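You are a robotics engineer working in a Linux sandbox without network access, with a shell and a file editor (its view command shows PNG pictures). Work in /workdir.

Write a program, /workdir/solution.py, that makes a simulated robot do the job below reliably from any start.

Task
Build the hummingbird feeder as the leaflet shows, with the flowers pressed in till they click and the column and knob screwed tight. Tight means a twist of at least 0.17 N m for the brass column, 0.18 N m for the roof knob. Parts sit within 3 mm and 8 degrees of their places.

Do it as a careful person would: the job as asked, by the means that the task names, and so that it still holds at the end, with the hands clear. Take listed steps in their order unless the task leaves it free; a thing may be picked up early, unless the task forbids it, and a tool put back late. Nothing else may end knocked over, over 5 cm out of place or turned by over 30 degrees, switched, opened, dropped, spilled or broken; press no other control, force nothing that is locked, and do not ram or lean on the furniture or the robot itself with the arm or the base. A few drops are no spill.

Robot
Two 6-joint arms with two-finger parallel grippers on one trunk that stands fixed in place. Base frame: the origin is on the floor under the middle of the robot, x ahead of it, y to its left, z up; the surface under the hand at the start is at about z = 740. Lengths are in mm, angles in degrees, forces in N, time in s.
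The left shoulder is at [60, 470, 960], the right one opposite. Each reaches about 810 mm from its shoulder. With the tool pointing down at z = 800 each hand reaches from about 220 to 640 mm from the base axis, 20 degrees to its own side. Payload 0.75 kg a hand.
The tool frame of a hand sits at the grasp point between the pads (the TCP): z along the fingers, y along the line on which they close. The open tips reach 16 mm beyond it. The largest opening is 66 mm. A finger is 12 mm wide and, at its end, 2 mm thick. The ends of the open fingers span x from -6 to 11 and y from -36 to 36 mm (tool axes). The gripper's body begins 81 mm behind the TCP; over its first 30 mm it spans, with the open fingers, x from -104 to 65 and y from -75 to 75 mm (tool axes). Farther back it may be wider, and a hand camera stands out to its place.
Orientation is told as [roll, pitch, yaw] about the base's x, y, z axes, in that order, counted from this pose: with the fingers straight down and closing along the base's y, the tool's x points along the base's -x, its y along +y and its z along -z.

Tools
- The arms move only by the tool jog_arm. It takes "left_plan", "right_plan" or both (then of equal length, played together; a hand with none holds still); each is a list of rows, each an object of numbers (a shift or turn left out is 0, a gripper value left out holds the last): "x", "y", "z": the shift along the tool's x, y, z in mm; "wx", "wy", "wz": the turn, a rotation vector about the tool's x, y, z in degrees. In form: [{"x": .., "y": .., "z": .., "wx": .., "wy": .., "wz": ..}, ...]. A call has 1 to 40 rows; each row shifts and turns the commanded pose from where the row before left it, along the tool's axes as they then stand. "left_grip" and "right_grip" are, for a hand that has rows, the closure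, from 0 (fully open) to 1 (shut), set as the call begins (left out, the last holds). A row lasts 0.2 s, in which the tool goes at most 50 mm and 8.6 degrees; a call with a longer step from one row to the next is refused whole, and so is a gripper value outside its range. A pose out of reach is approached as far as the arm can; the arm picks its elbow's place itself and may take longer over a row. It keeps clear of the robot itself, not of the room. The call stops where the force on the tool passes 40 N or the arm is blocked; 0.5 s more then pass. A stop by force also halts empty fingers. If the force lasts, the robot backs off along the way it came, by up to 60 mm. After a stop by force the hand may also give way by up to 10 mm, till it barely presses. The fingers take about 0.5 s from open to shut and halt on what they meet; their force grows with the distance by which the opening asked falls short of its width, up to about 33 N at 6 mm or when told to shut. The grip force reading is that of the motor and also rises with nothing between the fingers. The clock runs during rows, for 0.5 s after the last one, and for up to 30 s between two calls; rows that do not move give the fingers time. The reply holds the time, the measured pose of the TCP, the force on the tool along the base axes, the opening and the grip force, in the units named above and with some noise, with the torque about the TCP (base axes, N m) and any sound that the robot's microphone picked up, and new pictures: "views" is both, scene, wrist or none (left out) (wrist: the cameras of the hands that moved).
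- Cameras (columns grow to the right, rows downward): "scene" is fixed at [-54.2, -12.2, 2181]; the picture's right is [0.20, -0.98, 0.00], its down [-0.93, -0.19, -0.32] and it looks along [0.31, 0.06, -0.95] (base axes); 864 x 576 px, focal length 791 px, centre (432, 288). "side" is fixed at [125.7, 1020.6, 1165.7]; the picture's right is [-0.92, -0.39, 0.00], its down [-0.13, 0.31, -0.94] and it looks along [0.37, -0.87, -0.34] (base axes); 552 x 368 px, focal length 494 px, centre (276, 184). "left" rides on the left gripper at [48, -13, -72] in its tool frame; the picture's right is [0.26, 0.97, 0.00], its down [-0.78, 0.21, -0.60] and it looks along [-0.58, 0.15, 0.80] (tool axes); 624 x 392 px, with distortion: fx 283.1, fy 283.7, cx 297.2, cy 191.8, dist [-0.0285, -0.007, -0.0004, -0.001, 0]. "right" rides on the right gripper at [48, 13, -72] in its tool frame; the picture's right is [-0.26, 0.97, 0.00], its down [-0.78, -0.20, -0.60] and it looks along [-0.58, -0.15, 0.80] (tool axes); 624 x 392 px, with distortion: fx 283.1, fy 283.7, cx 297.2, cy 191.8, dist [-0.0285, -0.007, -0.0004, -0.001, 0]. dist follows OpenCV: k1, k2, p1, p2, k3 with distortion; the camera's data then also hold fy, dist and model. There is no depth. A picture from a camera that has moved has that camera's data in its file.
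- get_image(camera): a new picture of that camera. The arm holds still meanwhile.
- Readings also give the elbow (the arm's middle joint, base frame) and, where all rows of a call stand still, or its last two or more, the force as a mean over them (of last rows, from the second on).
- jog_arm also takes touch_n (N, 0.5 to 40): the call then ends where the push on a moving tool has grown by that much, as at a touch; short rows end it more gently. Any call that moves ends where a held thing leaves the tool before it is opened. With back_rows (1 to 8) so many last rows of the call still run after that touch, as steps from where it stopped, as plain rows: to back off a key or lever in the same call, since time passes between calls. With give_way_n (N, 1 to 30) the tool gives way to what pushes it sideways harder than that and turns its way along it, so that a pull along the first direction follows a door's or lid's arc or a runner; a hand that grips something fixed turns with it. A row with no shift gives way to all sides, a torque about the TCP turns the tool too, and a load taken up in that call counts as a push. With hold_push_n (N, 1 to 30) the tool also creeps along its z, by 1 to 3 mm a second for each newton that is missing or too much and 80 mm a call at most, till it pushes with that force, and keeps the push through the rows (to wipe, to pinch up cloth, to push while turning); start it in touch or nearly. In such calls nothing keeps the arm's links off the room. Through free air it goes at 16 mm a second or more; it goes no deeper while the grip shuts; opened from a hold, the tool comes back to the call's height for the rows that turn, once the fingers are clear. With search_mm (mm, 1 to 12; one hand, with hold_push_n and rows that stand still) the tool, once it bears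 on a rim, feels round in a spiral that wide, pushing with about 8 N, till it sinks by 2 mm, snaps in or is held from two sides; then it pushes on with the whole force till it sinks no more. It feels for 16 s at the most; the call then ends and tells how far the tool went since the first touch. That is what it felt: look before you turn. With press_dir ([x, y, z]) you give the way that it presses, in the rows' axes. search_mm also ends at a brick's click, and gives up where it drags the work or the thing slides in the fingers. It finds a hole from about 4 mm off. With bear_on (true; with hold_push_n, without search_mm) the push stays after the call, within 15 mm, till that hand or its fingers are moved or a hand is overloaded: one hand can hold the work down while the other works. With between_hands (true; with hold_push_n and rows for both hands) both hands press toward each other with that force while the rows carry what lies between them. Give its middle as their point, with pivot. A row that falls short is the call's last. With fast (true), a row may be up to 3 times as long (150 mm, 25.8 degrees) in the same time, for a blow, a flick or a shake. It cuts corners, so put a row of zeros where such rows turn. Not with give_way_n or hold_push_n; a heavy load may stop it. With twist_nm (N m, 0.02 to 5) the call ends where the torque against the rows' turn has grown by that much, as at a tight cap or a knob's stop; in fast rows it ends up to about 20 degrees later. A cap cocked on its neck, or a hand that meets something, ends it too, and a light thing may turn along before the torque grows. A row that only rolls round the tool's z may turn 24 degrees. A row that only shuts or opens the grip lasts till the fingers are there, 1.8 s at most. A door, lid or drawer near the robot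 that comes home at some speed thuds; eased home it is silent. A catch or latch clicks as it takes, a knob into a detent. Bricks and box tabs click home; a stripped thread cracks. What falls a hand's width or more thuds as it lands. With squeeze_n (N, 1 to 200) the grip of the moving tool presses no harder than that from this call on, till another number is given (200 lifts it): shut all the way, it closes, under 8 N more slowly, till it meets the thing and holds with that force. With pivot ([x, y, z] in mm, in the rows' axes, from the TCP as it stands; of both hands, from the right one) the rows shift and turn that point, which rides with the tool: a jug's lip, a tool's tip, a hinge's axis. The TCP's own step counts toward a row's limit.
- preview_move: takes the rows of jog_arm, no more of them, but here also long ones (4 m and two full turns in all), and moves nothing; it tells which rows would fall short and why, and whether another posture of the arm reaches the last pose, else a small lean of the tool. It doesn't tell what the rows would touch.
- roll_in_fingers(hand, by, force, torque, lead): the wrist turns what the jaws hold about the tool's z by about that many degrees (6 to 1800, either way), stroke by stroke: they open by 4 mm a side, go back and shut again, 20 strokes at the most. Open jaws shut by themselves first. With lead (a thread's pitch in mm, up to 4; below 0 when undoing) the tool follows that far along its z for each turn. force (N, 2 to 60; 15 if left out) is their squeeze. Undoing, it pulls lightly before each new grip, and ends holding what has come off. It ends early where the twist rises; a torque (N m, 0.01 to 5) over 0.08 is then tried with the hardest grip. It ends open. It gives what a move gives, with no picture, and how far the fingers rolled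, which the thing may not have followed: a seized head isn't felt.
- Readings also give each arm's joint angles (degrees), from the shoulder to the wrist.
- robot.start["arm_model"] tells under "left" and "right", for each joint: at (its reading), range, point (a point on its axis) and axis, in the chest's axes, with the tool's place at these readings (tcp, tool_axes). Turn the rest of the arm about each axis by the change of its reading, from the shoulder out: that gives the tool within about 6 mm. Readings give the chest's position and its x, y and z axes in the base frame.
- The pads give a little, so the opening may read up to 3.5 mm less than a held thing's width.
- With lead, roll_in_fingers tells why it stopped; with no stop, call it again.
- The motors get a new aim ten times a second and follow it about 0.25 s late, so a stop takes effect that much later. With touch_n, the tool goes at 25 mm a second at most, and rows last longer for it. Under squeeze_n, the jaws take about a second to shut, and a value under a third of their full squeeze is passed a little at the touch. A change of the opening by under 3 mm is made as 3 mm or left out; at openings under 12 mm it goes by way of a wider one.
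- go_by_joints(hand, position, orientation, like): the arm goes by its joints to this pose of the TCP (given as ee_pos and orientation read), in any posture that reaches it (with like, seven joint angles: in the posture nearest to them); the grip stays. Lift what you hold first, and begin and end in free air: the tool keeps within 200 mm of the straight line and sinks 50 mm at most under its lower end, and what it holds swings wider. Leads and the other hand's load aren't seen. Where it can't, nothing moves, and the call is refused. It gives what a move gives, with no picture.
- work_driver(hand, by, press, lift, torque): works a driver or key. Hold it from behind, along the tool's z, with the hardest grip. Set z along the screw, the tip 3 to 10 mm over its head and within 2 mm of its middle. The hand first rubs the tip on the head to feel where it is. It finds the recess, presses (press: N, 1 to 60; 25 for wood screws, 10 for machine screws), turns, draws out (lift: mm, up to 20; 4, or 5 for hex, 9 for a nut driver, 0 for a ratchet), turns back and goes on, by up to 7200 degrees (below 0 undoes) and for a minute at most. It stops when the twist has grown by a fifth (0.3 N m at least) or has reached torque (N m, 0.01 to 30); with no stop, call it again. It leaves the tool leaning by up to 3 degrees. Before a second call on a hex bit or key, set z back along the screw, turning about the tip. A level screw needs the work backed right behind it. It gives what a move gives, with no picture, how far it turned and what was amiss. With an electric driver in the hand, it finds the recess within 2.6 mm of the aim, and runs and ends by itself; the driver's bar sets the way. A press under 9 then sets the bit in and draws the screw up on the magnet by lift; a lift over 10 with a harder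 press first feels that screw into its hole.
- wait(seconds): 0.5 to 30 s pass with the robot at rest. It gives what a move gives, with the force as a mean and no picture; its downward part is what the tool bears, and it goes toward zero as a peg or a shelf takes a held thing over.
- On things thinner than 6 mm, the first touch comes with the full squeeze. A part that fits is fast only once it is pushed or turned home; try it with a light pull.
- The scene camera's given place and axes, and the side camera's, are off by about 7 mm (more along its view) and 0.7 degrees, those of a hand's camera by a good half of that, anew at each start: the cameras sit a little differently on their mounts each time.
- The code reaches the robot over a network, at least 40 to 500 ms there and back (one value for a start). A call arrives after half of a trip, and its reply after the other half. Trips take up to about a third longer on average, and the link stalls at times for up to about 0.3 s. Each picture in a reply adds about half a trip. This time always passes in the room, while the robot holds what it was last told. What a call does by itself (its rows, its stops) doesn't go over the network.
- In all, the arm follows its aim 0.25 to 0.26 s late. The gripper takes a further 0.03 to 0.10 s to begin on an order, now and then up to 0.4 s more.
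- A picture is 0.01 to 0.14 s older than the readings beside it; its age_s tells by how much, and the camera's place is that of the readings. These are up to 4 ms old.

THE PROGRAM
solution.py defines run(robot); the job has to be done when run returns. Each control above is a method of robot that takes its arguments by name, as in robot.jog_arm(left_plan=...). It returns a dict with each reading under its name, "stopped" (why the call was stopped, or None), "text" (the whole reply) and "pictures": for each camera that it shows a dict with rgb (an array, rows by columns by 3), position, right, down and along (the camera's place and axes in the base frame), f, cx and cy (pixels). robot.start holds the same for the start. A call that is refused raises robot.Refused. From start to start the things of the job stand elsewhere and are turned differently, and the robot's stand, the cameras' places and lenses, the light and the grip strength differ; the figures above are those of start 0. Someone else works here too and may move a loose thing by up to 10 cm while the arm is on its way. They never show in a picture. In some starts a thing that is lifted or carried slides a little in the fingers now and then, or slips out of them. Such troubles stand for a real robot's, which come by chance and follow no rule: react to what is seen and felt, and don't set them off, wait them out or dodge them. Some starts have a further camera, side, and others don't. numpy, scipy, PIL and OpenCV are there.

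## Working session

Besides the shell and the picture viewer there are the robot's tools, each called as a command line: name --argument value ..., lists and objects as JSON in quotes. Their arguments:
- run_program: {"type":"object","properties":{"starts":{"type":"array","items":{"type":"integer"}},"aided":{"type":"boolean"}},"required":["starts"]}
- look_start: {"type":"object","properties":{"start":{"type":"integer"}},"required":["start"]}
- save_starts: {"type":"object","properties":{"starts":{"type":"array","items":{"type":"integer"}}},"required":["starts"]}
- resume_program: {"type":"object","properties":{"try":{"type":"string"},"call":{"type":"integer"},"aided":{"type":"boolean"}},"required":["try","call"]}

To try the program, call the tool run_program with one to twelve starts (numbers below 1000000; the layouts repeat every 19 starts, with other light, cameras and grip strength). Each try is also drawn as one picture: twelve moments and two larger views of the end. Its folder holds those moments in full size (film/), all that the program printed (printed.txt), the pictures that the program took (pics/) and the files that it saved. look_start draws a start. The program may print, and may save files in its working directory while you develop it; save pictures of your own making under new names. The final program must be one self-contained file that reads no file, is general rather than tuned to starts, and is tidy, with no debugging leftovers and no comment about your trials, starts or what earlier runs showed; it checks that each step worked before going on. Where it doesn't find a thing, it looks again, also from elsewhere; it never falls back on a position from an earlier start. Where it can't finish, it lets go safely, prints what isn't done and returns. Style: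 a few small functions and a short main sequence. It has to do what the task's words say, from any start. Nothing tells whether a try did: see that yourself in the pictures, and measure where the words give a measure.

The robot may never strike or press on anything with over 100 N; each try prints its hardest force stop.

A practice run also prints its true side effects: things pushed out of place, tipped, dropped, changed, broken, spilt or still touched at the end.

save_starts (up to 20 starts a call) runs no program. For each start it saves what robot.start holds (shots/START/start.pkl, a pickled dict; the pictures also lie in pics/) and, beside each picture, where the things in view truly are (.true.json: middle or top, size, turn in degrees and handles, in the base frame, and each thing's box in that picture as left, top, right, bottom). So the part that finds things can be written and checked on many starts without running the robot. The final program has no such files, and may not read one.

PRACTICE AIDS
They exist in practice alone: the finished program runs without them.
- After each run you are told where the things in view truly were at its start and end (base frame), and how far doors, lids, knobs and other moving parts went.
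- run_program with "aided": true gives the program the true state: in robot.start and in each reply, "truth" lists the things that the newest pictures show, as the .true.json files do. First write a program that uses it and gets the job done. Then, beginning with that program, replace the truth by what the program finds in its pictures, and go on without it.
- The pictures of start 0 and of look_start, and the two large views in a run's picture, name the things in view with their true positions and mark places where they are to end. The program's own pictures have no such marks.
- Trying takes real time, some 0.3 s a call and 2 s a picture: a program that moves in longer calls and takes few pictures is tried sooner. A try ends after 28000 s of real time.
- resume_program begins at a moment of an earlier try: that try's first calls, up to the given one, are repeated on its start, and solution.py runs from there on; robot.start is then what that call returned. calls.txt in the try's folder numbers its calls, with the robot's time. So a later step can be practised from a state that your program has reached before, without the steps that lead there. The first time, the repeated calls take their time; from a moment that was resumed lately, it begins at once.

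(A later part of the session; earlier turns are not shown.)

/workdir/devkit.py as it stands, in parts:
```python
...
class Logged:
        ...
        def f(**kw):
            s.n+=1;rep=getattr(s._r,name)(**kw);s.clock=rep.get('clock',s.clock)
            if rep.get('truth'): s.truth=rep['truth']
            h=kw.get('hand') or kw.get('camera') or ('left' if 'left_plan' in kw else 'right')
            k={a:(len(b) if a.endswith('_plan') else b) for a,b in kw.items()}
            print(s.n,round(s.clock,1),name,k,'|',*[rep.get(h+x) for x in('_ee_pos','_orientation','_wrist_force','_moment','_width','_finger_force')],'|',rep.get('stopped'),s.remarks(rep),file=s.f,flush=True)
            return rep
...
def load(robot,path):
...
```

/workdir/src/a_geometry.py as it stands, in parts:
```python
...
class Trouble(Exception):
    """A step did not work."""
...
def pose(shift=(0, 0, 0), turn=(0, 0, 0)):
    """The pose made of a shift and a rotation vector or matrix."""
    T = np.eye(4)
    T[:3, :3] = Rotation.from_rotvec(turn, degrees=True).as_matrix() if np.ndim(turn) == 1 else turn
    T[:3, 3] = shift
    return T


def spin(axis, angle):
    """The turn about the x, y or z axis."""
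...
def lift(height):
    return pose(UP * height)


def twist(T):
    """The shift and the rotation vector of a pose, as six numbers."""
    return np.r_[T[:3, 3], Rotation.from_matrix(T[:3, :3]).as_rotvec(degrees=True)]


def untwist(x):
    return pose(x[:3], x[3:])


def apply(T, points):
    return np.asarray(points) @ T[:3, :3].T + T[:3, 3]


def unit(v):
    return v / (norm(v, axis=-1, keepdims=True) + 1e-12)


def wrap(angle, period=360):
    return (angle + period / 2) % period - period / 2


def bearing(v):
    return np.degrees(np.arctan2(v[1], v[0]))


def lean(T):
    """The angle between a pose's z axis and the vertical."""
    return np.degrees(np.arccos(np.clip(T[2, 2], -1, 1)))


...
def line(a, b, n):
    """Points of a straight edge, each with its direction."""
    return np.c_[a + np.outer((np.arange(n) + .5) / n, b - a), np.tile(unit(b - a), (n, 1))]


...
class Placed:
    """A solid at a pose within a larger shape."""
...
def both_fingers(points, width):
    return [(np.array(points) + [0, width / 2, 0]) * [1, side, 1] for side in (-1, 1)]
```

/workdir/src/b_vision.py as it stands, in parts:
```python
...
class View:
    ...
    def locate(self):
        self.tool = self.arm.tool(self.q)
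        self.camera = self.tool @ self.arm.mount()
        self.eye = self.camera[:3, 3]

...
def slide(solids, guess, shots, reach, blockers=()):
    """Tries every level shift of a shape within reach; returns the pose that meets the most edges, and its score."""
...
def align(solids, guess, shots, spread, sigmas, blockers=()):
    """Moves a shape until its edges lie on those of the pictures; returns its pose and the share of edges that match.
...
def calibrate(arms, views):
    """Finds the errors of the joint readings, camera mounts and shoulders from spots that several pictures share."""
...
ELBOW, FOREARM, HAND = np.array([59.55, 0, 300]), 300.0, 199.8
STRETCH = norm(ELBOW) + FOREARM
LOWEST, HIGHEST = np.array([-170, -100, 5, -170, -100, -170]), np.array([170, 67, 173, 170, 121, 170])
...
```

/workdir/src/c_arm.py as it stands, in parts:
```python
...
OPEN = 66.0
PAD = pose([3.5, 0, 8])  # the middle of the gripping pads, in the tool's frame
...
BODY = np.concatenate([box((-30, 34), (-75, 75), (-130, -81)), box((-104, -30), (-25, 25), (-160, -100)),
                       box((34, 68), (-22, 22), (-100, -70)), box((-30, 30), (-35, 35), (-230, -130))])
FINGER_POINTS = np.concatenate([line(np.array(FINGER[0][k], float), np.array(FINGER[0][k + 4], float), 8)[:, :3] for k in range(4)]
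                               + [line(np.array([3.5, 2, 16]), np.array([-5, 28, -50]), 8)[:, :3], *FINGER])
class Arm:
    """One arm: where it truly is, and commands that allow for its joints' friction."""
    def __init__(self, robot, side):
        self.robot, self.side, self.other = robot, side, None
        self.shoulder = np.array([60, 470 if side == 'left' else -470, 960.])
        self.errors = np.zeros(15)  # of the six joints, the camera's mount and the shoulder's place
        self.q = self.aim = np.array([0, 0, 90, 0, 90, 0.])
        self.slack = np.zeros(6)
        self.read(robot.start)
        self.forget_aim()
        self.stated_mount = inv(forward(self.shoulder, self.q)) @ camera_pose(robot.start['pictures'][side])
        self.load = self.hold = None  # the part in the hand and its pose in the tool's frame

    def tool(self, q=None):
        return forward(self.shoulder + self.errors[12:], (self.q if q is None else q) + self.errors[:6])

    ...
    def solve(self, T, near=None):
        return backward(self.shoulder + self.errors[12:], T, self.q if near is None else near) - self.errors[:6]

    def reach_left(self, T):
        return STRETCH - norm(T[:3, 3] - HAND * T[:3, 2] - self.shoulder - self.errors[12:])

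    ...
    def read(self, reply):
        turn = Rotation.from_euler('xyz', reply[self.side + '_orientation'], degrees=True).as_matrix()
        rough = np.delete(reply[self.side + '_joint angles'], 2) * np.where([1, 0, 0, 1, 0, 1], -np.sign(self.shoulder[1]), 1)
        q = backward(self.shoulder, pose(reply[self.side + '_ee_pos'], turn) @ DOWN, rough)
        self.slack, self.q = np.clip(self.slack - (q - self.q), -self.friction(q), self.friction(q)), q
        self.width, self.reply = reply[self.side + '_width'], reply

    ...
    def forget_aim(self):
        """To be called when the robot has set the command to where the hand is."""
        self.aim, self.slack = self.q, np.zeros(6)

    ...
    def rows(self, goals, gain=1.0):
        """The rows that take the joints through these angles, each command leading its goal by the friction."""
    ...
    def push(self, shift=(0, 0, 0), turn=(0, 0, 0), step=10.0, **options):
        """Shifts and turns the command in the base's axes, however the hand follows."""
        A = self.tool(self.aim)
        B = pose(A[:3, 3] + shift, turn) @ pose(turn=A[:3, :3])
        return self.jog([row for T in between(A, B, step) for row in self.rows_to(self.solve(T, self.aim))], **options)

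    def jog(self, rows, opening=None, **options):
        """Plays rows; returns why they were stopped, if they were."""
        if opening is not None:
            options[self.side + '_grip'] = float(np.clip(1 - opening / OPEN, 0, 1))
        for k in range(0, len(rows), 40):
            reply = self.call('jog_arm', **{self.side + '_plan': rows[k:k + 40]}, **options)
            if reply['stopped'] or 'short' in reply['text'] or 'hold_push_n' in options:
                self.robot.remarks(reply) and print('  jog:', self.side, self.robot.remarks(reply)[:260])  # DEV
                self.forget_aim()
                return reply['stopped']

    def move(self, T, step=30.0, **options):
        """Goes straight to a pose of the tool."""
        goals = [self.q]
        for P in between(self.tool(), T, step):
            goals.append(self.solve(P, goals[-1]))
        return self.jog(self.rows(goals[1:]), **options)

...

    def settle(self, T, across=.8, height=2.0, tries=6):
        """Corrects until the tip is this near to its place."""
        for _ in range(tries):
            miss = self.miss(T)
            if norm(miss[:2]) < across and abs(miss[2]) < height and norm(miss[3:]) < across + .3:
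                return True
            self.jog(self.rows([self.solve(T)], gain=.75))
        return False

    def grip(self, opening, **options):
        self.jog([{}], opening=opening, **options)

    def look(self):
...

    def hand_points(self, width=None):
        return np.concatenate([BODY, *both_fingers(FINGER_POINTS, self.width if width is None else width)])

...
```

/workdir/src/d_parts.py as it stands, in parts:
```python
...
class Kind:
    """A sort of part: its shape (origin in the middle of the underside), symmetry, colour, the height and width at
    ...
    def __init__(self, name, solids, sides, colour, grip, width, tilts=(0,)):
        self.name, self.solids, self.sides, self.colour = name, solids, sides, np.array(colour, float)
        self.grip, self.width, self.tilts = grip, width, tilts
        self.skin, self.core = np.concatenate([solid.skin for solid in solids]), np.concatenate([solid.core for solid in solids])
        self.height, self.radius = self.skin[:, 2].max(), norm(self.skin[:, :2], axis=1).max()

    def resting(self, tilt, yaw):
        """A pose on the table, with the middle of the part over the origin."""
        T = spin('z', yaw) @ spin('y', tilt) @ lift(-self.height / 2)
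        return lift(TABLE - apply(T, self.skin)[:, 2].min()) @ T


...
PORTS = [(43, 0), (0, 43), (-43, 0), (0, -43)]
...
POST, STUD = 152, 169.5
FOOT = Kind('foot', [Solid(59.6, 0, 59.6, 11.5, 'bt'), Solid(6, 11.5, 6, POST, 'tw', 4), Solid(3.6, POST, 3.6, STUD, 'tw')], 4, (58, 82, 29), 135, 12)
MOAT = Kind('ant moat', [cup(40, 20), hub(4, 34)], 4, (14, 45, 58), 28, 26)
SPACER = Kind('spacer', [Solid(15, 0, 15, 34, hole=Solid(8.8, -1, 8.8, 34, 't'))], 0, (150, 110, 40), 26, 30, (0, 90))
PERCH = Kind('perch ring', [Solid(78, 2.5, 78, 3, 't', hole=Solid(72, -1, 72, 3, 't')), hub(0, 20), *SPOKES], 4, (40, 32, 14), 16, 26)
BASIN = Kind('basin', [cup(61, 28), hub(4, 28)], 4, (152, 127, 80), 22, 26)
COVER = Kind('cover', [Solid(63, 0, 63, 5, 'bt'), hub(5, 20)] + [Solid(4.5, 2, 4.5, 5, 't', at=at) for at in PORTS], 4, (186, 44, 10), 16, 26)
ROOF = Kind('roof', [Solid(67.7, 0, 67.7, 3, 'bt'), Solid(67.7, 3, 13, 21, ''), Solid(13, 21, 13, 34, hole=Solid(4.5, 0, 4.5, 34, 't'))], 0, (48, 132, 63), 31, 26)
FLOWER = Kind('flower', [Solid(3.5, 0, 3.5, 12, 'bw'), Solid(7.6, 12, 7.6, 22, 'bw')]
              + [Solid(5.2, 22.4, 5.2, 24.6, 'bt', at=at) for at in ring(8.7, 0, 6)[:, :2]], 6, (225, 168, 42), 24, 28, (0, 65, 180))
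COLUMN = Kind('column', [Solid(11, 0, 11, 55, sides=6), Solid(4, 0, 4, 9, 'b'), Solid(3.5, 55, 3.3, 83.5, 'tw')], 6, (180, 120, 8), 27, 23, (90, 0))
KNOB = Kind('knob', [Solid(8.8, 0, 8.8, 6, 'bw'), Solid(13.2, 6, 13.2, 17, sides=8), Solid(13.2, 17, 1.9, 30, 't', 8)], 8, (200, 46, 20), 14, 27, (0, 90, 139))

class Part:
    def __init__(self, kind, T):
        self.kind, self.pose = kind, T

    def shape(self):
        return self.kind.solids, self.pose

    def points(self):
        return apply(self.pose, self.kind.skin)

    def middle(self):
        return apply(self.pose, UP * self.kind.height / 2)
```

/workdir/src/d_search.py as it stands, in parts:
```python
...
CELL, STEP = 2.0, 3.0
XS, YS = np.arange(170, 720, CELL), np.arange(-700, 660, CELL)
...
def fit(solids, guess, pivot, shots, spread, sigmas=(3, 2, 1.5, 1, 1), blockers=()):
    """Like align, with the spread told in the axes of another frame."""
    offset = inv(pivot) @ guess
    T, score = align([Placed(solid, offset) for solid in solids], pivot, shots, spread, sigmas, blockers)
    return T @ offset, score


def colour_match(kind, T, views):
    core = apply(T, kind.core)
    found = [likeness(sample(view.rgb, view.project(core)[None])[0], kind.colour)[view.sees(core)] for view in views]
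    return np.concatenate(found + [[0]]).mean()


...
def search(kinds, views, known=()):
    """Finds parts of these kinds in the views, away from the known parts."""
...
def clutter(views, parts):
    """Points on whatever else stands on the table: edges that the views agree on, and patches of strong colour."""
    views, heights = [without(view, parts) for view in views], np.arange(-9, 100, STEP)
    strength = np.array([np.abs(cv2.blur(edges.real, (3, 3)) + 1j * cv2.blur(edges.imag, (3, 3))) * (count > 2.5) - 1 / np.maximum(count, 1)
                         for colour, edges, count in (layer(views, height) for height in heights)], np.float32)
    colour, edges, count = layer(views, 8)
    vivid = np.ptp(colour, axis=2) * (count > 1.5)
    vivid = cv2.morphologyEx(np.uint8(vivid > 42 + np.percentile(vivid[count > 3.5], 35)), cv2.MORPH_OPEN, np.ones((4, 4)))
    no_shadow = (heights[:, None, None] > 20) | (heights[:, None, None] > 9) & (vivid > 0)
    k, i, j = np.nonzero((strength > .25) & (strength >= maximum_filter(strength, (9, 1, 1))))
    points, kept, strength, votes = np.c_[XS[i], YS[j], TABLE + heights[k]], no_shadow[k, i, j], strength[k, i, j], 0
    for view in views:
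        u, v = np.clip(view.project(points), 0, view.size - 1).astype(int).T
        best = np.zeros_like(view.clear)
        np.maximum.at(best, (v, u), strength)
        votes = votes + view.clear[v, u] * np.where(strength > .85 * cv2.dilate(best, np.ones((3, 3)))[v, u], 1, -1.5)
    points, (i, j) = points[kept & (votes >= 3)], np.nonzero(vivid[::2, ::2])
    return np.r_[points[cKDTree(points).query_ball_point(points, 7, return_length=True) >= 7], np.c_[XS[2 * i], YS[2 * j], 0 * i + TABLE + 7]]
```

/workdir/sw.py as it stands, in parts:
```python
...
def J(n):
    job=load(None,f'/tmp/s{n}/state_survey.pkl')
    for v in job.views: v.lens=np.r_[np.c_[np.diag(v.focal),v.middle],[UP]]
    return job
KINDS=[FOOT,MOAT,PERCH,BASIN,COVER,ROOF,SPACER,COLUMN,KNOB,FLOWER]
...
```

View /workdir/v/m.png

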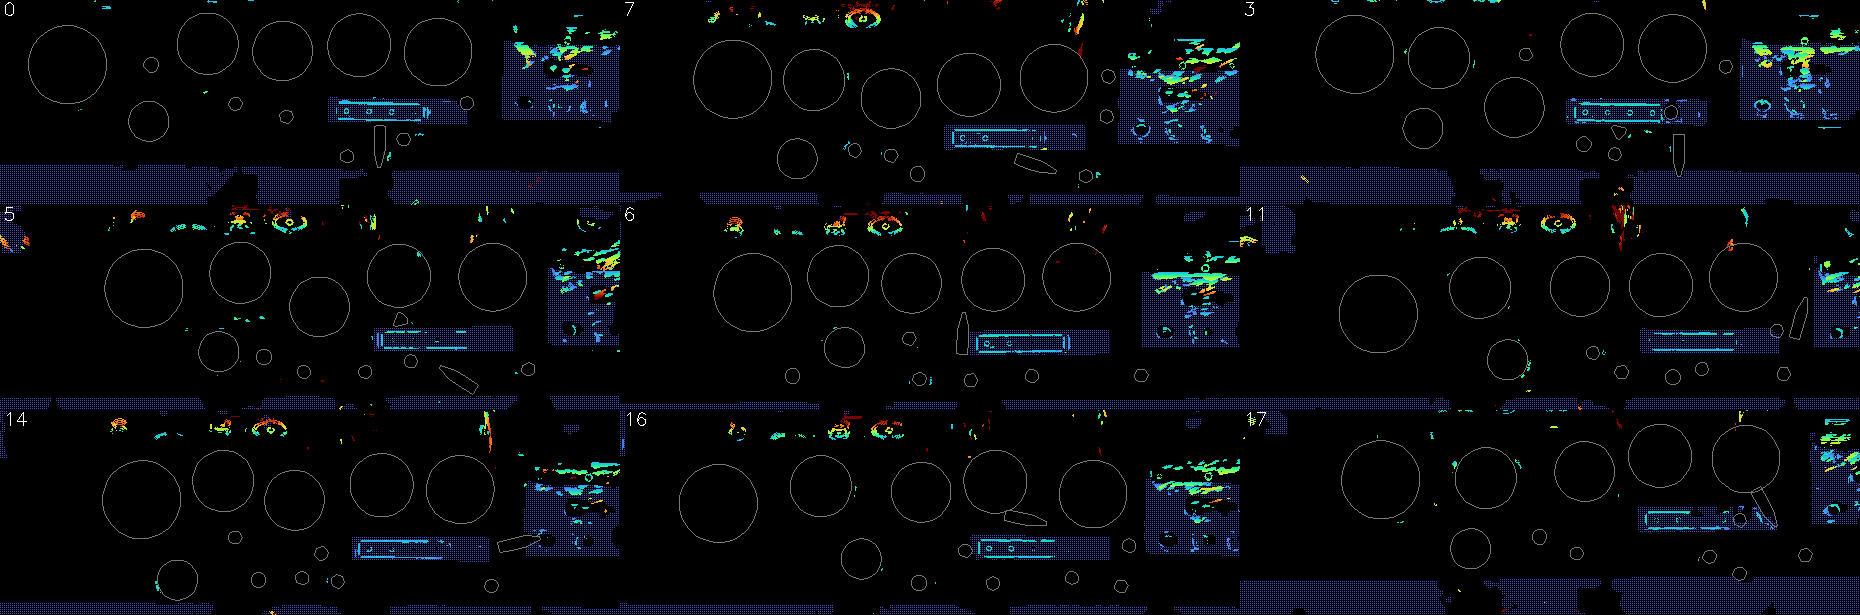

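```bash
cd /workdir; python3 - <<'E'
s=open('src/d_search.py').read()
s=s.replace("""    no_shadow = (heights[:, None, None] > 20) | (heights[:, None, None] > 9) & (vivid > 0)
""","")
s=s.replace("""    points, kept, strength, votes = np.c_[XS[i], YS[j], TABLE + heights[k]], no_shadow[k, i, j], strength[k, i, j], 0
""","""    points, strength, votes = np.c_[XS[i], YS[j], TABLE + heights[k]], strength[k, i, j], 0
    kept = (heights[k] > 12) & (cv2.distanceTransform(1 - vivid, cv2.DIST_L2, 3)[i, j] * CELL < heights[k] - 12)
""")
open('src/d_search.py','w').write(s)

s=open('src/d_parts.py').read()
s=s.replace("""    def resting(self""","""    def plus(self, kind, T):
        \"\"\"The feeder, with one more part on it at a pose. It is gripped by its stud.\"\"\"
        return Kind('feeder', self.solids + [Placed(solid, T) for solid in kind.solids], 0, self.colour, STUD - 5, 7)

    def resting(self""")
open('src/d_parts.py','w').write(s)

s=open('src/c_arm.py').read()
a=s.index("    def settle(");b=s.index("    def grip(")
s=s[:a]+'''    def settle(self, T, across=.8, height=2.0, tries=6):
        """Corrects until the tip is this near to its place, or until something is in the way; returns the miss."""
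        start = self.tool(self.aim)[:3, 3] - self.tool()[:3, 3]
        for _ in range(tries):
            miss = self.miss(T)
            near = norm(miss[:2]) < across and abs(miss[2]) < height and norm(miss[3:]) < across + .3
            if near or norm(self.tool(self.aim)[:3, 3] - self.tool()[:3, 3] - start) > 22 and norm(miss[:3]) > 2:
                break
            self.jog(self.rows([self.solve(T)], gain=.75))
        return self.miss(T)[:3]

'''+s[b:]
s=s.replace('''        """Plays rows; returns why they were stopped, if they were."""''','''        """Plays rows."""''')
s=s.replace("""                self.forget_aim()
                return reply['stopped']
""","""                self.forget_aim()
            if reply['stopped'] and not {'twist_nm', 'touch_n'} & set(options):
                raise Trouble(f"the {self.side} hand was stopped: {reply['stopped']}")
""")
open('src/c_arm.py','w').write(s)
E
cat > src/e_paths.py <<'E'
from d_search import *  # BUILD


# ---------------------------------------------------------------- finding a way

USUAL = np.array([0, 0, 90, 0, 60, 0])
CRUISE = 800.0  # the loose parts are lower than this


def heading(arm, point, tilt=0.0, swing=0.0, roll=0.0):
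    """The tool at a point: tilted from straight down to point away from the shoulder, swung sideways, rolled about itself."""
    point = np.array(point, float)
    return pose(point) @ spin('z', bearing(point - arm.shoulder) + swing) @ spin('y', -tilt) @ DOWN @ spin('z', roll + swing)


def facing(arm, point, distance, *angles):
    """The pose from which the hand's camera sees a point well."""
    return heading(arm, point, *angles) @ pose([.3 * distance, 0, -distance])


def strain(arm, T):
    """How awkward a pose is for an arm: 0 if it is easy, infinite if it is out of reach."""
    spare = arm.reach_left(T)
    if spare < 7 or T[2, 2] > -.3:
        return np.inf
    q = arm.solve(T, USUAL)
    if (q < LOWEST).any() or (q > HIGHEST).any() or abs(q[4]) < 10:
        return np.inf
    return max(0, 45 - spare) ** 2 / 60 + max(0, 25 - abs(q[4])) + max(0, abs(q[5]) - 60) / 10 + max(0, abs(q[3]) - 45) / 10


class Room:
    """What a moving hand has to keep away from."""

    def __init__(self, job, arm, but=None):
        self.arm, self.wall, self.floor, self.failed = arm, job.wall, job.floor, job.failed
        self.things = cKDTree(np.concatenate([job.clutter] + [part.points() for part in job.parts if part not in (arm.load, arm.other.load, but)]))
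        self.partner = cKDTree(arm.other.points(arm.other.q))

    def gap(self, points):
        return min(60, self.things.query(points, distance_upper_bound=60)[0].min())

    def wall_gap(self, points):
        """The room left to the leaflets, which lean back, and to the robot's stand."""
        x, z = points[:, 0], points[:, 2]
        return min((self.wall + .25 * (z - TABLE) - x).min(), np.maximum(x - 200, z - 880).min())

    def gaps(self, points):
        """The room left to the things, the other arm, the floor of this move and the walls."""
        return np.array([self.gap(points), min(90, self.partner.query(points, distance_upper_bound=90)[0].min()) - 25,
                         points[:, 2].min() - self.floor, self.wall_gap(points)])

    def hardship(self, T, width, above):
        """How awkward and how cramped it is for the hand to come down to a pose, and whether that has failed before."""
        cost = strain(self.arm, T)
        if cost == np.inf:
            return cost
        fingers, body = apply(T, np.concatenate(both_fingers(FINGER_POINTS, width))), self.arm.points(self.arm.solve(T, USUAL), fingers=False)
        near = [min(self.gap(points), points[:, 2].min() - TABLE + spare) for points, spare in ((fingers, 9), (body, 5))]
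        return (max(cost, strain(self.arm, lift(above) @ T)) + 1.5 * max(0, 11 - near[0]) ** 2 + .2 * max(0, 26 - near[1]) ** 2
                + .2 * max(0, 10 - self.wall_gap(body)) ** 2 + 25 * sum(norm((T - F) * [70, 70, 70, 1]) < 25 for F in self.failed))

    def raised(self, T, height, pull):
        """A pose at this height over T, drawn toward the shoulder as far as the reach demands and by `pull` more."""
        T = lift(max(0, height - T[2, 3])) @ T
        wrist = T[:3, 3] - HAND * T[:3, 2] - self.arm.shoulder
        excess = norm(wrist[:2]) - np.sqrt((STRETCH - 15) ** 2 - wrist[2] ** 2)
        return pose(-unit(wrist * [1, 1, 0]) * (max(0, excess) + pull)) @ T

    def way(self, goal):
        """Joint angles that lead from where the arm is to a pose."""
        arm, start, found = self.arm, self.arm.tool(), []
        end = arm.solve(goal, USUAL)
        enough = np.minimum(25, np.minimum(self.gaps(arm.points(arm.q)), self.gaps(arm.points(end))) - 2)
        for pulls, height in itertools.product(((0, 0), (0, 80), (80, 0), (90, 90), (180, 180)), (0, 880, 940, 1000, 1060, 1120)):
            over = [self.raised(T, height, pull) for T, pull in zip((start, goal), pulls)]
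            stops = [arm.q, arm.solve(over[0]), arm.solve(over[1], end), end]
            path = [q for a, b in zip(stops, stops[1:]) for q in np.linspace(a, b, 2 + int(np.abs((b - a) * [1, 1, 1, .5, .5, .4]).max() / 3))[1:]]
            found.append(((self.gaps(np.concatenate([arm.points(q) for q in path])) - enough).min(), path))
            if found[-1][0] >= 0:
                break
        spare, path = max(found, key=first)
        if spare < -10:
            raise Trouble(f'no free way for the {arm.side} hand')
        return path


# ---------------------------------------------------------------- choosing grasps and places

TILTS = np.arange(-180, 180, 5)


def grasp(kind, tilt):
    """A pose of the tool in a part's frame, with the fingers closing along y. Untilted, it can roll about the part's axis."""
    return lift(kind.grip) @ spin('y', -tilt) @ DOWN @ inv(PAD if tilt else lift(PAD[2, 3]))


def turned(T, sides):
    return [T @ spin('z', angle) for angle in np.arange(0, 360, 360 / (sides or 24))]


def facets(kind, T):
    """A part's frame, turned about its axis in all the ways in which the fingers can close along y."""
    if 25 < lean(T) < 160:
        return turned(T @ spin('z', bearing(T[2, :2])), 2)
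    return turned(T @ spin('z', 30 * (kind.sides == 6)), kind.sides)


def free_sites(job, part):
    """A few places on the table, well apart, where a part can be put down."""
    others = np.concatenate([job.clutter] + [other.points() for other in job.parts if other is not part])
    grid = np.array(list(itertools.product(np.arange(job.edge + part.kind.radius + 20, job.wall - part.kind.radius - 40, 10), range(-420, 421, 10))))
    room = cKDTree(others[:, :2]).query(grid)[0] - max(part.kind.radius, part.kind.height / 2)
    farthest = np.max([norm(grid - arm.shoulder[:2], axis=1) for arm in job.arms], 0)
    merit, sites = np.where(room > 15, np.minimum(room, 70) - np.maximum(farthest, 580) / 4, -np.inf), []
    while len(sites) < 7 and merit.max() > -np.inf:
        sites.append(pose([*grid[merit.argmax()], 0]))
        merit[norm(grid - sites[-1][:2, 3], axis=1) < 80] = -np.inf
    return sites


def plan(job, part, goals, above, preference):
    """The arm and the grasp to take a part with, the pose to bring it to, and whether that is one of the goals.

    If no grasp serves well both where the part lies and at a goal, it is first brought to a free place on the table.
    """
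    kind, rooms = part.kind, [Room(job, arm, but=part) for arm in job.arms]

    def costs(frames, above):
        table = np.array([[[room.hardship(F @ grasp(kind, tilt), kind.width + 9, above) for F in frames] for tilt in TILTS] for room in rooms])
        return table.min(2), np.array(frames)[table.argmin(2)]

    (here, frames), (there, ends) = costs(facets(kind, part.pose), 40), costs(goals, above)
    routes = [(here + there + preference(TILTS), ends)]
    if routes[0][0].min() > 45 and part is not job.feeder:
        rests = [kind.resting(0, 0)] + [kind.resting(kind.lying, yaw) for yaw in range(0, 360, 45) if lean(part.pose) > 25]
        stops = [costs(turned(site @ T, 12) if lean(T) < 25 else facets(kind, site @ T), 35) for site in free_sites(job, part) for T in rests]
        onward = [(cost + there + preference(TILTS)).min() for cost, stop in stops]
        onward = [min([last] + [(cost + other).min() + 40 + rest for (other, _), rest in zip(stops, onward)]) for (cost, _), last in zip(stops, onward)]
        routes += [(here + cost + 40 + rest, stop) for (cost, stop), rest in zip(stops, onward)]
    total, goals = min(routes, key=lambda route: route[0].min())
    best = np.unravel_index(total.argmin(), total.shape)
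    if total[best] > 400:
        raise Trouble(f'no way to grasp the {kind.name}')
    arm, turn = job.arms[best[0]], inv(part.pose) @ frames[best]
    G = turn @ grasp(kind, TILTS[best[1]])
    print('  plan', kind.name, arm.side, 'tilt', TILTS[best[1]], 'final' if goals is ends else goals[best][:3, 3].round(), 'cost %.0f here %.0f' % (total[best], here[best]), arm.solve(part.pose @ G, USUAL).round(), arm.solve(goals[best] @ inv(turn) @ G, USUAL).round())  # DEV
    return arm, G, goals[best] @ inv(turn), goals is ends


def building_site(job, for_screwing):
    """Where the feeder is best slid to: over free table, to where both hands can work on it, or one from straight above."""
    now, others = job.feeder.pose[:2, 3], [part for part in job.parts if part is not job.feeder]
    grid = np.array([now, *itertools.product(np.arange(job.edge + 65, job.wall - 75, 8), range(-160, 261, 8))])
    things = cKDTree(np.concatenate([job.clutter] + [part.points() for part in others])[:, :2])
    way = things.query(now + np.linspace(.1, 1, 15)[:, None, None] * (grid - now))[0]
    far = np.array([norm(grid - arm.shoulder[:2], axis=1) for arm in job.arms])
    cost = 5 * np.maximum(0, min(72, things.query(now)[0]) - way.min(0)) ** 2 + 10 * (grid != now).any(1) + norm(grid - now, axis=1) / 15
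    if for_screwing:
        cost += np.maximum(0, far.min(0) - 520) ** 2 / 10 + np.maximum(0, far.max(0) - 620) ** 2 / 150
    else:
        cost += (np.maximum(0, far - 585) ** 2).sum(0) / 100 + 25 * (far.min(0) > 535)
    for part in others:
        needed = 90 if part.kind is MOAT else 115 if part.kind is SPACER else 135 if part.kind.radius < 20 else 165
        cost += np.maximum(0, needed - norm(grid - part.middle()[:2], axis=1)) ** 2 / 25
    print('  site', now, '->', grid[cost.argmin()], far[:, cost.argmin()].round(), cost.min().round(), cost[0].round())  # DEV
    return grid[cost.argmin()]


def vantage(job, arm, point, distance, tilts):
    """A pose from which this arm looks at a point, with the hand clear of everything."""
    room, options = Room(job, arm), []
    for tilt, swing, back in itertools.product(tilts, range(-60, 61, 15), (0, 40, 90, 160, 250)):
        T = facing(arm, point, distance + back, tilt, swing, -swing)
        if strain(arm, T) < np.inf:
            options.append((strain(arm, T) + abs(swing) / 10 + back / 3 + 2 * max(0, 30 - room.gaps(arm.points(arm.solve(T, USUAL))).min()), T))
    return min(options, key=first, default=(0, None))[1]
E
python3 - <<'E'
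s=open('/workdir/src/c_arm.py').read()
a=s.index("    def hand_points(")
s=s[:a]+'''    def points(self, q, fingers=True):
        """Points all over the forearm and the hand, with its fingers and its load, in the base frame."""
        T = self.tool(q)
        elbow = self.shoulder + apply(spin('z', q[0]) @ spin('y', q[1]), ELBOW)
        points = [apply(T, BODY), line(elbow, apply(T, -HAND * UP), 8)[:, :3] - 25 * UP]
        if fingers:
            points += [apply(T, np.concatenate(both_fingers(FINGER_POINTS, self.width)))]
            points += [apply(T @ self.hold, self.load.kind.skin)] if self.load else []
        return np.concatenate(points)
'''
open('/workdir/src/c_arm.py','w').write(s)
s=open('/workdir/src/d_parts.py').read()
s=s.replace("self.grip, self.width, self.tilts = grip, width, tilts","self.grip, self.width, self.tilts = grip, width, tilts\n        self.lying = next((tilt for tilt in tilts if tilt), 0)")
open('/workdir/src/d_parts.py','w').write(s)
E
cat > src/f_job.py <<'E'
from e_paths import *  # BUILD


# ---------------------------------------------------------------- knowing where things are

SURVEY = [((400, -30), 20, 0, 0), ((490, 70), 27, 28, 55), ((340, 110), 20, -90, -60), ((400, 200), 18, 75, 100), ((520, 260), 27, -22, -30),
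          ((350, 330), -10, 0, -100), ((450, 400), 24, -65, 40), ((500, 500), 21, 45, -45), ((360, 500), -8, 0, 10)]


class Job:
    """The arms, and what is known of the table: the loose parts, the feeder among them, and what else stands there."""

    def __init__(self, robot):
        self.robot = robot
        self.arms = left, right = Arm(robot, 'left'), Arm(robot, 'right')
        left.other, right.other = right, left
        self.parts, self.feeder, self.clutter = [], None, np.zeros((1, 3))
        self.edge, self.wall, self.floor = 300.0, 590.0, 915.0
        self.failed = []  # poses of the tool from which a step went wrong

    def travel(self, arm, T, **options):
        arm.jog(arm.rows(Room(self, arm).way(T)), **options)

    def park(self, arm):
        T = heading(arm, (330, .9 * arm.shoulder[1], 1020))
        if norm(arm.miss(T)) > 40:
            self.travel(arm, T)

    def look_at(self, arm, point, distance, tilts):
        """A view of a point from this arm, in a list that is empty if it can't get there."""
        T = vantage(self, arm, point, distance, tilts)
        if T is None:
            return []
        self.travel(arm, T)
        return [arm.look()]

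    def survey(self, offset=0):
        """Views of the whole table."""
        views = []
        for arm in self.arms:
            self.park(arm.other)
            side = np.sign(arm.shoulder[1])
            for (x, y), tilt, swing, roll in SURVEY:
                self.travel(arm, facing(arm, (x - offset, side * (y + offset), TABLE), 270, tilt, side * swing, side * roll))
                views.append(arm.look())
        return views

    def take_stock(self, views):
        """Finds all the parts, and sets the heights so that they stand on the table."""
        self.parts = search(KINDS, views)
        if len(self.parts) < len(KINDS):
            return False
        sag = np.median([part.pose[2, 3] for part in self.parts if part.kind.radius > 30]) - TABLE
        for arm in self.arms:
            arm.errors[14] -= sag
        for view in views:
            view.locate()
        for part in self.parts:
            part.pose = lift(-sag) @ part.pose
        self.feeder, self.clutter, self.floor = self.parts[0], clutter(views, self.parts), CRUISE
        self.edge = min(part.middle()[0] for part in self.parts) - 20
        self.wall = max(part.points()[:, 0].max() for part in self.parts) + 20
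        return True

    def part(self, kind):
        """The loose part of this kind that is nearest to the feeder."""
        return min((part for part in self.parts if part.kind is kind), key=lambda part: norm(part.middle() - self.feeder.middle()))

    def track(self, views, blockers=()):
        """Corrects the feeder's pose; returns how well it fits the views."""
        solids, shots = self.feeder.kind.solids, [(view, HERE) for view in views]
        T, score = align(solids, slide(solids, self.feeder.pose, shots, 7, blockers)[0], shots, [3, 3, .1, .1, .1, 2], (3, 2, 1.5, 1, 1), blockers)
        print('  track', (T - self.feeder.pose)[:2, 3], twist(inv(self.feeder.pose) @ T)[5].round(1), round(score, 2))  # DEV
        if score < .38:
            raise Trouble('the feeder is not where it was')
        self.feeder.pose = T
        return score

    def views_round(self, point, distance, tilts):
        views = []
        for arm in self.arms:
            if norm((point - arm.shoulder)[:2]) < 760:
                self.park(arm.other)
                views += [view for tilt in tilts for view in self.look_at(arm, point, distance, [tilt, tilt + 10])]
        return views

    def find_feeder(self):
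        """Looks for the feeder round where it was."""
        solids, shots = self.feeder.kind.solids, [(view, HERE) for view in self.views_round(self.feeder.middle(), 230, [35])]
        near = [slide(solids, pose([x, y, 0]) @ self.feeder.pose, shots, 15) for x, y in itertools.product(range(-120, 121, 24), repeat=2)]
        fits = [align(solids, T @ spin('z', yaw), shots, [5, 5, .1, .1, .1, 8], (5, 4, 3, 2, 1.5, 1, 1))
                for T, score in sorted(near, key=lambda found: -found[1])[:3] for yaw in range(-45, 45, 15)]
        self.feeder.pose = max(fits, key=lambda found: found[1])[0]
        print('  found feeder', self.feeder.pose[:3, 3], round(max(f[1] for f in fits), 2))  # DEV
        self.track([view for view, carrier in shots])

    def find(self, part):
        """Looks for a part round where it was last, then all over the table."""
        others, middle = [other for other in self.parts if other is not part], np.r_[part.middle()[:2], TABLE]
        for look in (lambda: self.views_round(middle, 210, [0, 25]), self.survey, lambda: self.survey(20)):
            views = look()
            self.shots = views  # DEV
            for found in search([part.kind], views, others):
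                print('  found', part.kind.name, found.pose[:3, 3], round(lean(found.pose)), round(found.score, 2))  # DEV
                part.pose = found.pose
                return
        raise Trouble(f'the {part.kind.name} is nowhere to be seen')
E
cat >> src/d_parts.py <<'E'
E
python3 - <<'E'
s=open('/workdir/src/d_parts.py').read()
s=s.replace("\n\n\nclass Part:","\nKINDS = [FOOT, MOAT, PERCH, BASIN, COVER, ROOF, SPACER, COLUMN, KNOB] + 4 * [FLOWER]\n\n\nclass Part:")
open('/workdir/src/d_parts.py','w').write(s)
E
cat > src/g_steps.py <<'E'
from f_job import *  # BUILD


# ---------------------------------------------------------------- handling parts

def take_hold(job, arm, part, G):
    """Looks at a part from close by, and grips it."""
    kind = part.kind
    job.park(arm.other)
    job.travel(arm, part.pose @ G @ lift(-65), opening=OPEN)
    view = arm.look()
    if part is job.feeder:
        job.track([view])
    else:
        T, score = fit(kind.solids, part.pose, pose(part.middle()), [(view, HERE)], [3, 3, .7, .5, .5, 4], (4, 3, 2, 1.5, 1, 1))
        print('  seen', twist(inv(part.pose) @ T), round(score, 2), round(colour_match(kind, T, [view]), 2))  # DEV
        if score < .35 or colour_match(kind, T, [view]) < .2:
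            raise Trouble(f'the {kind.name} is not where it was')
        part.pose = T
    T = part.pose @ G
    job.failed.append(T)
    arm.move(T @ lift(-25), opening=kind.width + 9)
    arm.settle(T @ lift(-25), 1.2, 4)
    arm.move(T, step=8)
    miss = arm.settle(T, height=1.5)
    if norm(miss) > 6:
        raise Trouble(f'something keeps the fingers from the {kind.name}')
    arm.grip(0)
    print('  gripped', arm.width, miss, arm.miss(T)[:3])  # DEV
    arm.load, arm.hold = part, untwist(twist(inv(arm.tool()) @ T) * [1, 0, 1, 0, 1, 0]) @ inv(G)
    check_width(arm)
    job.failed.pop()


def check_width(arm):
    if not -4.5 < arm.width - arm.load.kind.width < 3.5:
        raise Trouble(f'the {arm.load.kind.name} is not in the fingers')


def check_hold(arm):
    """Looks at how the load sits in the fingers."""
    check_width(arm)
    view, before = arm.look(), arm.hold
    for slips in ([0], itertools.product((-5, 0, 5), (0,), (0, 5), (0,), (-24, -12, 0, 12, 24), (0,))):
        arm.hold, score = max((fit(arm.load.kind.solids, PAD @ untwist(np.zeros(6) + slip) @ inv(PAD) @ before, PAD, [(view, view.tool)],
                                   [2, .3, 2, .5, 3, .5]) for slip in slips), key=lambda found: found[1])
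        print('  hold', twist(inv(before) @ arm.hold), round(score, 2), arm.width)  # DEV
        if score > .5:
            break
    if score < .3:
        raise Trouble(f'the {arm.load.kind.name} has shifted in the fingers')
    return view


def release(arm):
    """Opens the fingers a little, and draws them back."""
    part = arm.load
    part.pose = arm.tool() @ arm.hold
    arm.grip(part.kind.width + 10)
    arm.load = None
    arm.move(arm.tool() @ lift(-45), step=15)
    arm.move(lift(20) @ arm.tool() @ lift(-30), opening=OPEN)


def peck(arm, T, depth):
    """Sets the load down lightly at T; tells whether it sank this deep."""
    arm.settle(lift(4) @ T, tries=3)
    asked = -depth - 1.5
    arm.move(lift(asked) @ T, step=2)
    level = before = arm.miss(T)[2]
    log = [arm.miss(T)[:3].round(1)]  # DEV
    for _ in range(3):
        if level < -depth:
            break
        arm.push(-4 * UP, step=2)
        asked, before, level = asked - 4, level, arm.miss(T)[2]
        log.append(level.round(1))  # DEV
        if level > before - 1:
            break
    print('   peck', *log, arm.reply[arm.side + '_wrist_force'])  # DEV
    arm.excess = level - asked
    return level < -depth


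def feel_in(arm, T, depth):
    """Pecks at T and round it until the load sinks in."""
    for k in range(14):
        aim = pose(.45 * k ** .5 * spin('z', 137.5 * k)[:3, 0]) @ T
        if peck(arm, aim, depth):
            return
        arm.move(lift(4 + arm.excess) @ aim, step=4)
    raise Trouble(f'the {arm.load.kind.name} does not go in')


def set_down(job, arm, goal):
    job.travel(arm, lift(35) @ goal @ inv(arm.hold))
    check_hold(arm)
    peck(arm, goal @ inv(arm.hold), 3)
    arm.push(min(6, arm.excess) * .6 * UP)
    part = arm.load
    release(arm)
    part.pose = lift(goal[2, 3] - part.pose[2, 3]) @ part.pose


def fetch(job, part, goals, above, preference):
    """Takes a part so that it can be brought to one of the goals; returns the arm and that goal."""
    for _ in range(4):
        arm, G, goal, final = plan(job, part, goals, above, preference)
        take_hold(job, arm, part, G)
        arm.move(lift(45) @ arm.tool())
        check_width(arm)
        if final:
            return arm, goal
        set_down(job, arm, goal)
    raise Trouble(f'the {part.kind.name} does not come to hand')


def present(job, part, places, above, preference):
    """Holds a part over one of some places on the feeder and checks both by eye; returns the arm and the place."""
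    arm, goal = fetch(job, part, [job.feeder.pose @ place for place in places], above, preference)
    place = inv(job.feeder.pose) @ goal
    job.travel(arm, lift(above) @ goal @ inv(arm.hold))
    own = check_hold(arm)
    views = job.look_at(arm.other, goal[:3, 3] + UP * above / 2, 120, [45, 55])
    job.shots = [own] + views  # DEV
    job.track([own] + views, [(part.kind.solids, arm.tool() @ arm.hold)])
    before = arm.hold  # DEV
    arm.hold, score = align(part.kind.solids, arm.hold, [(view, arm.tool()) for view in views], [.7, .3, .7, .3, .3, .1], (3, 2, 1.5, 1, 1), [job.feeder.shape()])
    print('  observed', twist(inv(before) @ arm.hold)[:3], round(score, 2))  # DEV
    return arm, place


def add(job, part, place):
    """Notes that a part now belongs to the feeder."""
    job.parts.remove(part)
    job.feeder.kind = job.feeder.kind.plus(part.kind, place)


def drag(arm, goal):
    """Slides the heavy feeder over the table, taking about half of its weight."""
    start = arm.tool()
    for _ in range(12):
        if arm.reply[arm.side + '_wrist_force'][2] < -8 or arm.miss(start)[2] > 2:
            break
        arm.push(4 * UP)
    for _ in range(40):
        miss = -arm.miss(goal @ inv(arm.hold))
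        print('   drag', miss.round(1), arm.reply[arm.side + '_wrist_force'], arm.width)  # DEV
        if norm(miss[:2]) < 4 and abs(miss[5]) < 3:
            break
        share = min(.8, 25 / norm(miss[:2]), 12 / abs(miss[5]))
        arm.push([*miss[:2] * share, min(0, miss[2] + 2) / 2], miss[5] * share * UP, step=4)
    arm.slack = np.zeros(6)
    arm.push(arm.tool()[:3, 3] - arm.tool(arm.aim)[:3, 3] + 5 * UP, step=5)
E
cat > src/h_build.py <<'E'
from g_steps import *  # BUILD


# ---------------------------------------------------------------- the steps of the leaflet

def look_round(job):
    for offset in (0, 20, -15):
        views = job.survey(offset)
        if calibrate(job.arms, views) and job.take_stock(views):
            job.views = views  # DEV
            return
    raise Trouble('not all parts were found')


def move_feeder(job, for_screwing):
    feeder, site = job.feeder, building_site(job, for_screwing)
    yaw = bearing(feeder.pose[:, 0])
    turn = 0 if for_screwing else wrap(45 - yaw, 90)
    if norm(site - feeder.pose[:2, 3]) > 4 or abs(turn) > 20:
        level, goal = feeder.pose[2, 3], pose([*site, feeder.pose[2, 3]], (yaw + turn) * UP)
        arm, G, *_ = plan(job, feeder, facets(feeder.kind, goal), 10, lambda tilt: abs(tilt - 30))
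        take_hold(job, arm, feeder, G)
        drag(arm, goal)
        release(arm)
        feeder.pose = pose([*feeder.pose[:2, 3], level], bearing(feeder.pose[:, 0]) * UP)
        job.track([arm.look()] + job.look_at(arm.other, apply(feeder.pose, 130 * UP), 120, [40]))


def thread_on(job, part, level):
    """Lowers a part with a hole down the square post."""
    tilt = 50 if level < 60 else 10
    arm, place = present(job, part, turned(lift(POST), part.kind.sides), 40, lambda tilts: abs(tilts - tilt) / 3)
    T = job.feeder.pose @ place @ inv(arm.hold)
    arm.settle(lift(26) @ T, 1.2, 4)
    arm.move(lift(6) @ T, step=4)
    feel_in(arm, T, 4.5)
    T, height = pose([*arm.miss(T)[:2], 0]) @ T, arm.miss(T)[2]
    body = apply(inv(arm.hold), BODY)
    low = max(level + 1, STUD + 6 - body[norm(body[:, :2], axis=1) < 20, 2].min(initial=999)) - POST
    for height in np.linspace(height, low, 2 + int((height - low) / 25))[1:]:
        arm.move(lift(height) @ T, step=5)
    print('  lowered', round(low + POST - level), arm.miss(T))  # DEV
    release(arm)
    add(job, part, lift(level - POST) @ place)
    job.track([arm.look(), arm.other.look()])
E
cat > exp.py <<'E'
from devkit import *
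from h_build import *
def tr(R,name): return [(t['centre'],t['yaw'],t['tilt']) for t in R.truth if name in t['name']]
def tryit(job,part,f):
    for k in range(3):
        try: return f()
        except Trouble as t:
            print('TROUBLE',t)
            for a in job.arms:
                if a.load: a.grip(66);a.load=None
                a.move(lift(30)@a.tool(),opening=66)
            job.find_feeder() if 'feeder' in str(t) or 'foot' in str(t) else job.find(part)
    raise Trouble('gave up')
E
sed -i '/^KINDS=/d' sw.py
cat > t4.py <<'E'
from sw import *
for n in map(int,sys.argv[1:]):
    old=J(n);job=Job.__new__(Job);job.arms=old.arms;job.parts=found(n);job.feeder=job.parts[0];job.clutter=clutter(old.views,job.parts);job.floor=CRUISE;job.failed=[]
    job.edge=min(p.middle()[0] for p in job.parts)-20;job.wall=max(p.points()[:,0].max() for p in job.parts)+20
    print('== start',n,round(job.edge),round(job.wall));f=job.feeder
    f.pose=pose([*building_site(job,False),740],[0,0,45])
    def go(kind,places,above,pref,seat):
        p=job.part(kind);t=time.time()
        for k in range(4):
            arm,G,goal,final=plan(job,p,[f.pose@x for x in places],above,pref)
            if final: break
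            p.pose=goal
        add(job,p,seat)
        if time.time()-t>4: print('   t',round(time.time()-t))
    for kind,level in((MOAT,18),(SPACER,52),(PERCH,86),(BASIN,106),(COVER,134)):
        go(kind,turned(lift(POST),kind.sides),40,lambda t:abs(t-(50 if level<60 else 10))/3,lift(level))
    for at in PORTS: go(FLOWER,turned(pose([*at,127]),0),40,lambda t:abs(t)/3,pose([*at,127]))
    f.pose=pose([*building_site(job,True),740],[0,0,45])
    up=lambda t:np.where(t==0,0,np.inf)
    go(COLUMN,turned(lift(154),0),40,up,lift(154));go(ROOF,turned(lift(192),0),60,lambda t:abs(t)/3,lift(192));go(KNOB,turned(lift(226),0),25,up,lift(226))
E
python3 t4.py 17 > /tmp/o1 2>&1 & python3 t4.py 6 > /tmp/o5 2>&1; wait; cat /tmp/o1 /tmp/o5 | cut -c1-170
```

```text
== start 17 293 631
  site [517.02 -89.37] -> [477.92 -48.  ] [666. 594.] 114.0 219.0
  plan ant moat right tilt 35 final cost 6 here 1 [ 61.  60.  54.  11.  34. -20.] [45. 29. 82. -1. 36. -3.]
  plan spacer right tilt 35 final cost 6 here 1 [ 61.  43.  89. -47.  26.  67.] [45. 29. 82. -1. 36. -3.]
  plan perch ring left tilt 40 final cost 17 here 7 [ -4.  46.  88. -44.  64. 125.] [-53.  42.  62.   9.  35. -14.]
  plan basin left tilt 35 final cost 14 here 3 [-31.  46.  83. -47.  37.  84.] [-53.  45.  54.   6.  46. -12.]
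  plan cover right tilt 20 final cost 3 here 0 [ 27.  42.  88. -14.  34.  28.] [45. 38. 63. -1. 60. -3.]
  plan flower right tilt 40 final cost 82 here 1 [ 14.  20. 155. -28. -34.  -2.] [ 49.  38.  73. -24.  34.  31.]
  plan flower right tilt -20 final cost 84 here 0 [ 20.  30. 108. -19.  56. -40.] [  55.   45.   55.  -18.   71. -124.]
  plan flower right tilt 5 final cost 55 here 2 [ 17.  12. 143.  -9.  23.  43.] [45. 41. 60. -1. 76. -3.]
  plan flower right tilt -50 final cost 82 here 3 [-36.  38. 113.  36.  73.  18.] [25. 47. 63. 53. 71. 78.]
  site [477.92 -48.  ] -> [381.92  64.  ] [518. 624.] 20.0 563.0
  plan column right tilt -100 [ 493. -120.  751.] cost 230 here 31 [  6.  36.  97.  -6.  60. -23.] [37. 57. 57. 10. 69. 75.]
  plan column left tilt -40 [414. 250. 740.] cost 158 here 118 [-57.  63.  59.  44.  12. -52.] [-25.  56.  66. -14.  95. -23.]
  plan column left tilt 0 final cost 0 here 0 [-32.  31. 104.   1.  44.  -4.] [-52.  35.  63.   1.  81.  52.]
   t 13
  plan roof right tilt 30 final cost 25 here 3 [ 15.  33. 106. -50.  29.  83.] [ 61.  37.  58. -10.  58.  16.]
  plan knob left tilt 35 [386. 230. 740.] cost 175 here 103 [-71.  55.  66.  41.  42. -78.] [-21.  37. 106. -43.  53. 130.]
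  plan knob left tilt 0 final cost 30 here 14 [-37.  31. 107.   1.  41. -98.] [-52.  34.  53.   1.  92.  -8.]
   t 6
== start 6 269 583
  site [483.5   16.53] -> [483.5   16.53] [620. 645.] 109.0 109.0
  plan ant moat left tilt 40 final cost 12 here 8 [ -65.   36.  107.   57.   47. -131.] [-48.  32.  79.   4.  27.  -8.]
  plan spacer left tilt 45 final cost 10 here 9 [-19.  33. 119. -44.  58. 147.] [-40.  34.  77. -41.  35.  59.]
  plan perch ring left tilt 25 final cost 10 here 5 [ -8.  34. 107. -36.  40. 108.] [-48.  41.  60.   2.  52.  -6.]
  plan basin left tilt 25 final cost 8 here 2 [-28.  44.  83. -31.  43.  83.] [-48.  40.  59.   2.  53.  -6.]
  plan cover right tilt 30 final cost 12 here 3 [ 27.  45.  84.  41.  44. -95.] [49. 43. 56. -3. 50.  3.]
  plan flower left tilt 30 final cost 84 here 5 [ -67.   54.   65.   34.   63. -107.] [-43.  38.  69.  -1.  40.  -0.]
   t 4
  plan flower left tilt 5 final cost 75 here 0 [-66.  46.  75.   7.  53. -63.] [-48.  48.  45.   1.  78.  -6.]
   t 5
  plan flower right tilt 20 final cost 74 here 2 [ 50.  29. 113.  36.  29. -79.] [ 47.  41.  60.   5.  59. -17.]
   t 6
  plan flower right tilt -35 final cost 89 here 0 [ 14.  31. 118.  -9.  66. -12.] [ 38.  44.  61.  27.  49. 127.]
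   t 6
  site [483.5   16.53] -> [381.71  64.  ] [518. 623.] 18.0 1014.0
  plan column left tilt 135 [401. 260. 751.] cost 270 here 159 [-74.  66.  48.  50.  56. -97.] [-25.  53.  77. -16.  89. 158.]
  plan column left tilt -45 [360. 260. 740.] cost 61 here 21 [ -52.   30.  137.  117.   34. -166.] [-26.  50.  81. -16.  88. -22.]
  plan column left tilt 0 final cost 0 here 0 [-36.  24. 117.   1.  35.  55.] [-52.  35.  63.   1.  79.  50.]
   t 18
  plan roof right tilt 50 final cost 23 here 0 [ 14.  31. 129. -23. -31.   7.] [ 67.  31.  76. -47.  39.  63.]
  plan knob right tilt -30 [302. -50. 740.] cost 113 here 0 [43. 41. 95.  5. 74.  4.] [47. 40. 98. 45. 42. 71.]
  plan knob left tilt 20 [412. 230. 740.] cost 111 here 51 [-71.  52.  68.  23.  47. -71.] [-27.  31. 111. -32.  31.  88.]
  plan knob left tilt 0 final cost 18 here 3 [-35.  34. 102.   1.  41. -83.] [-52.  34.  53.   1.  89. -10.]
   t 12
```

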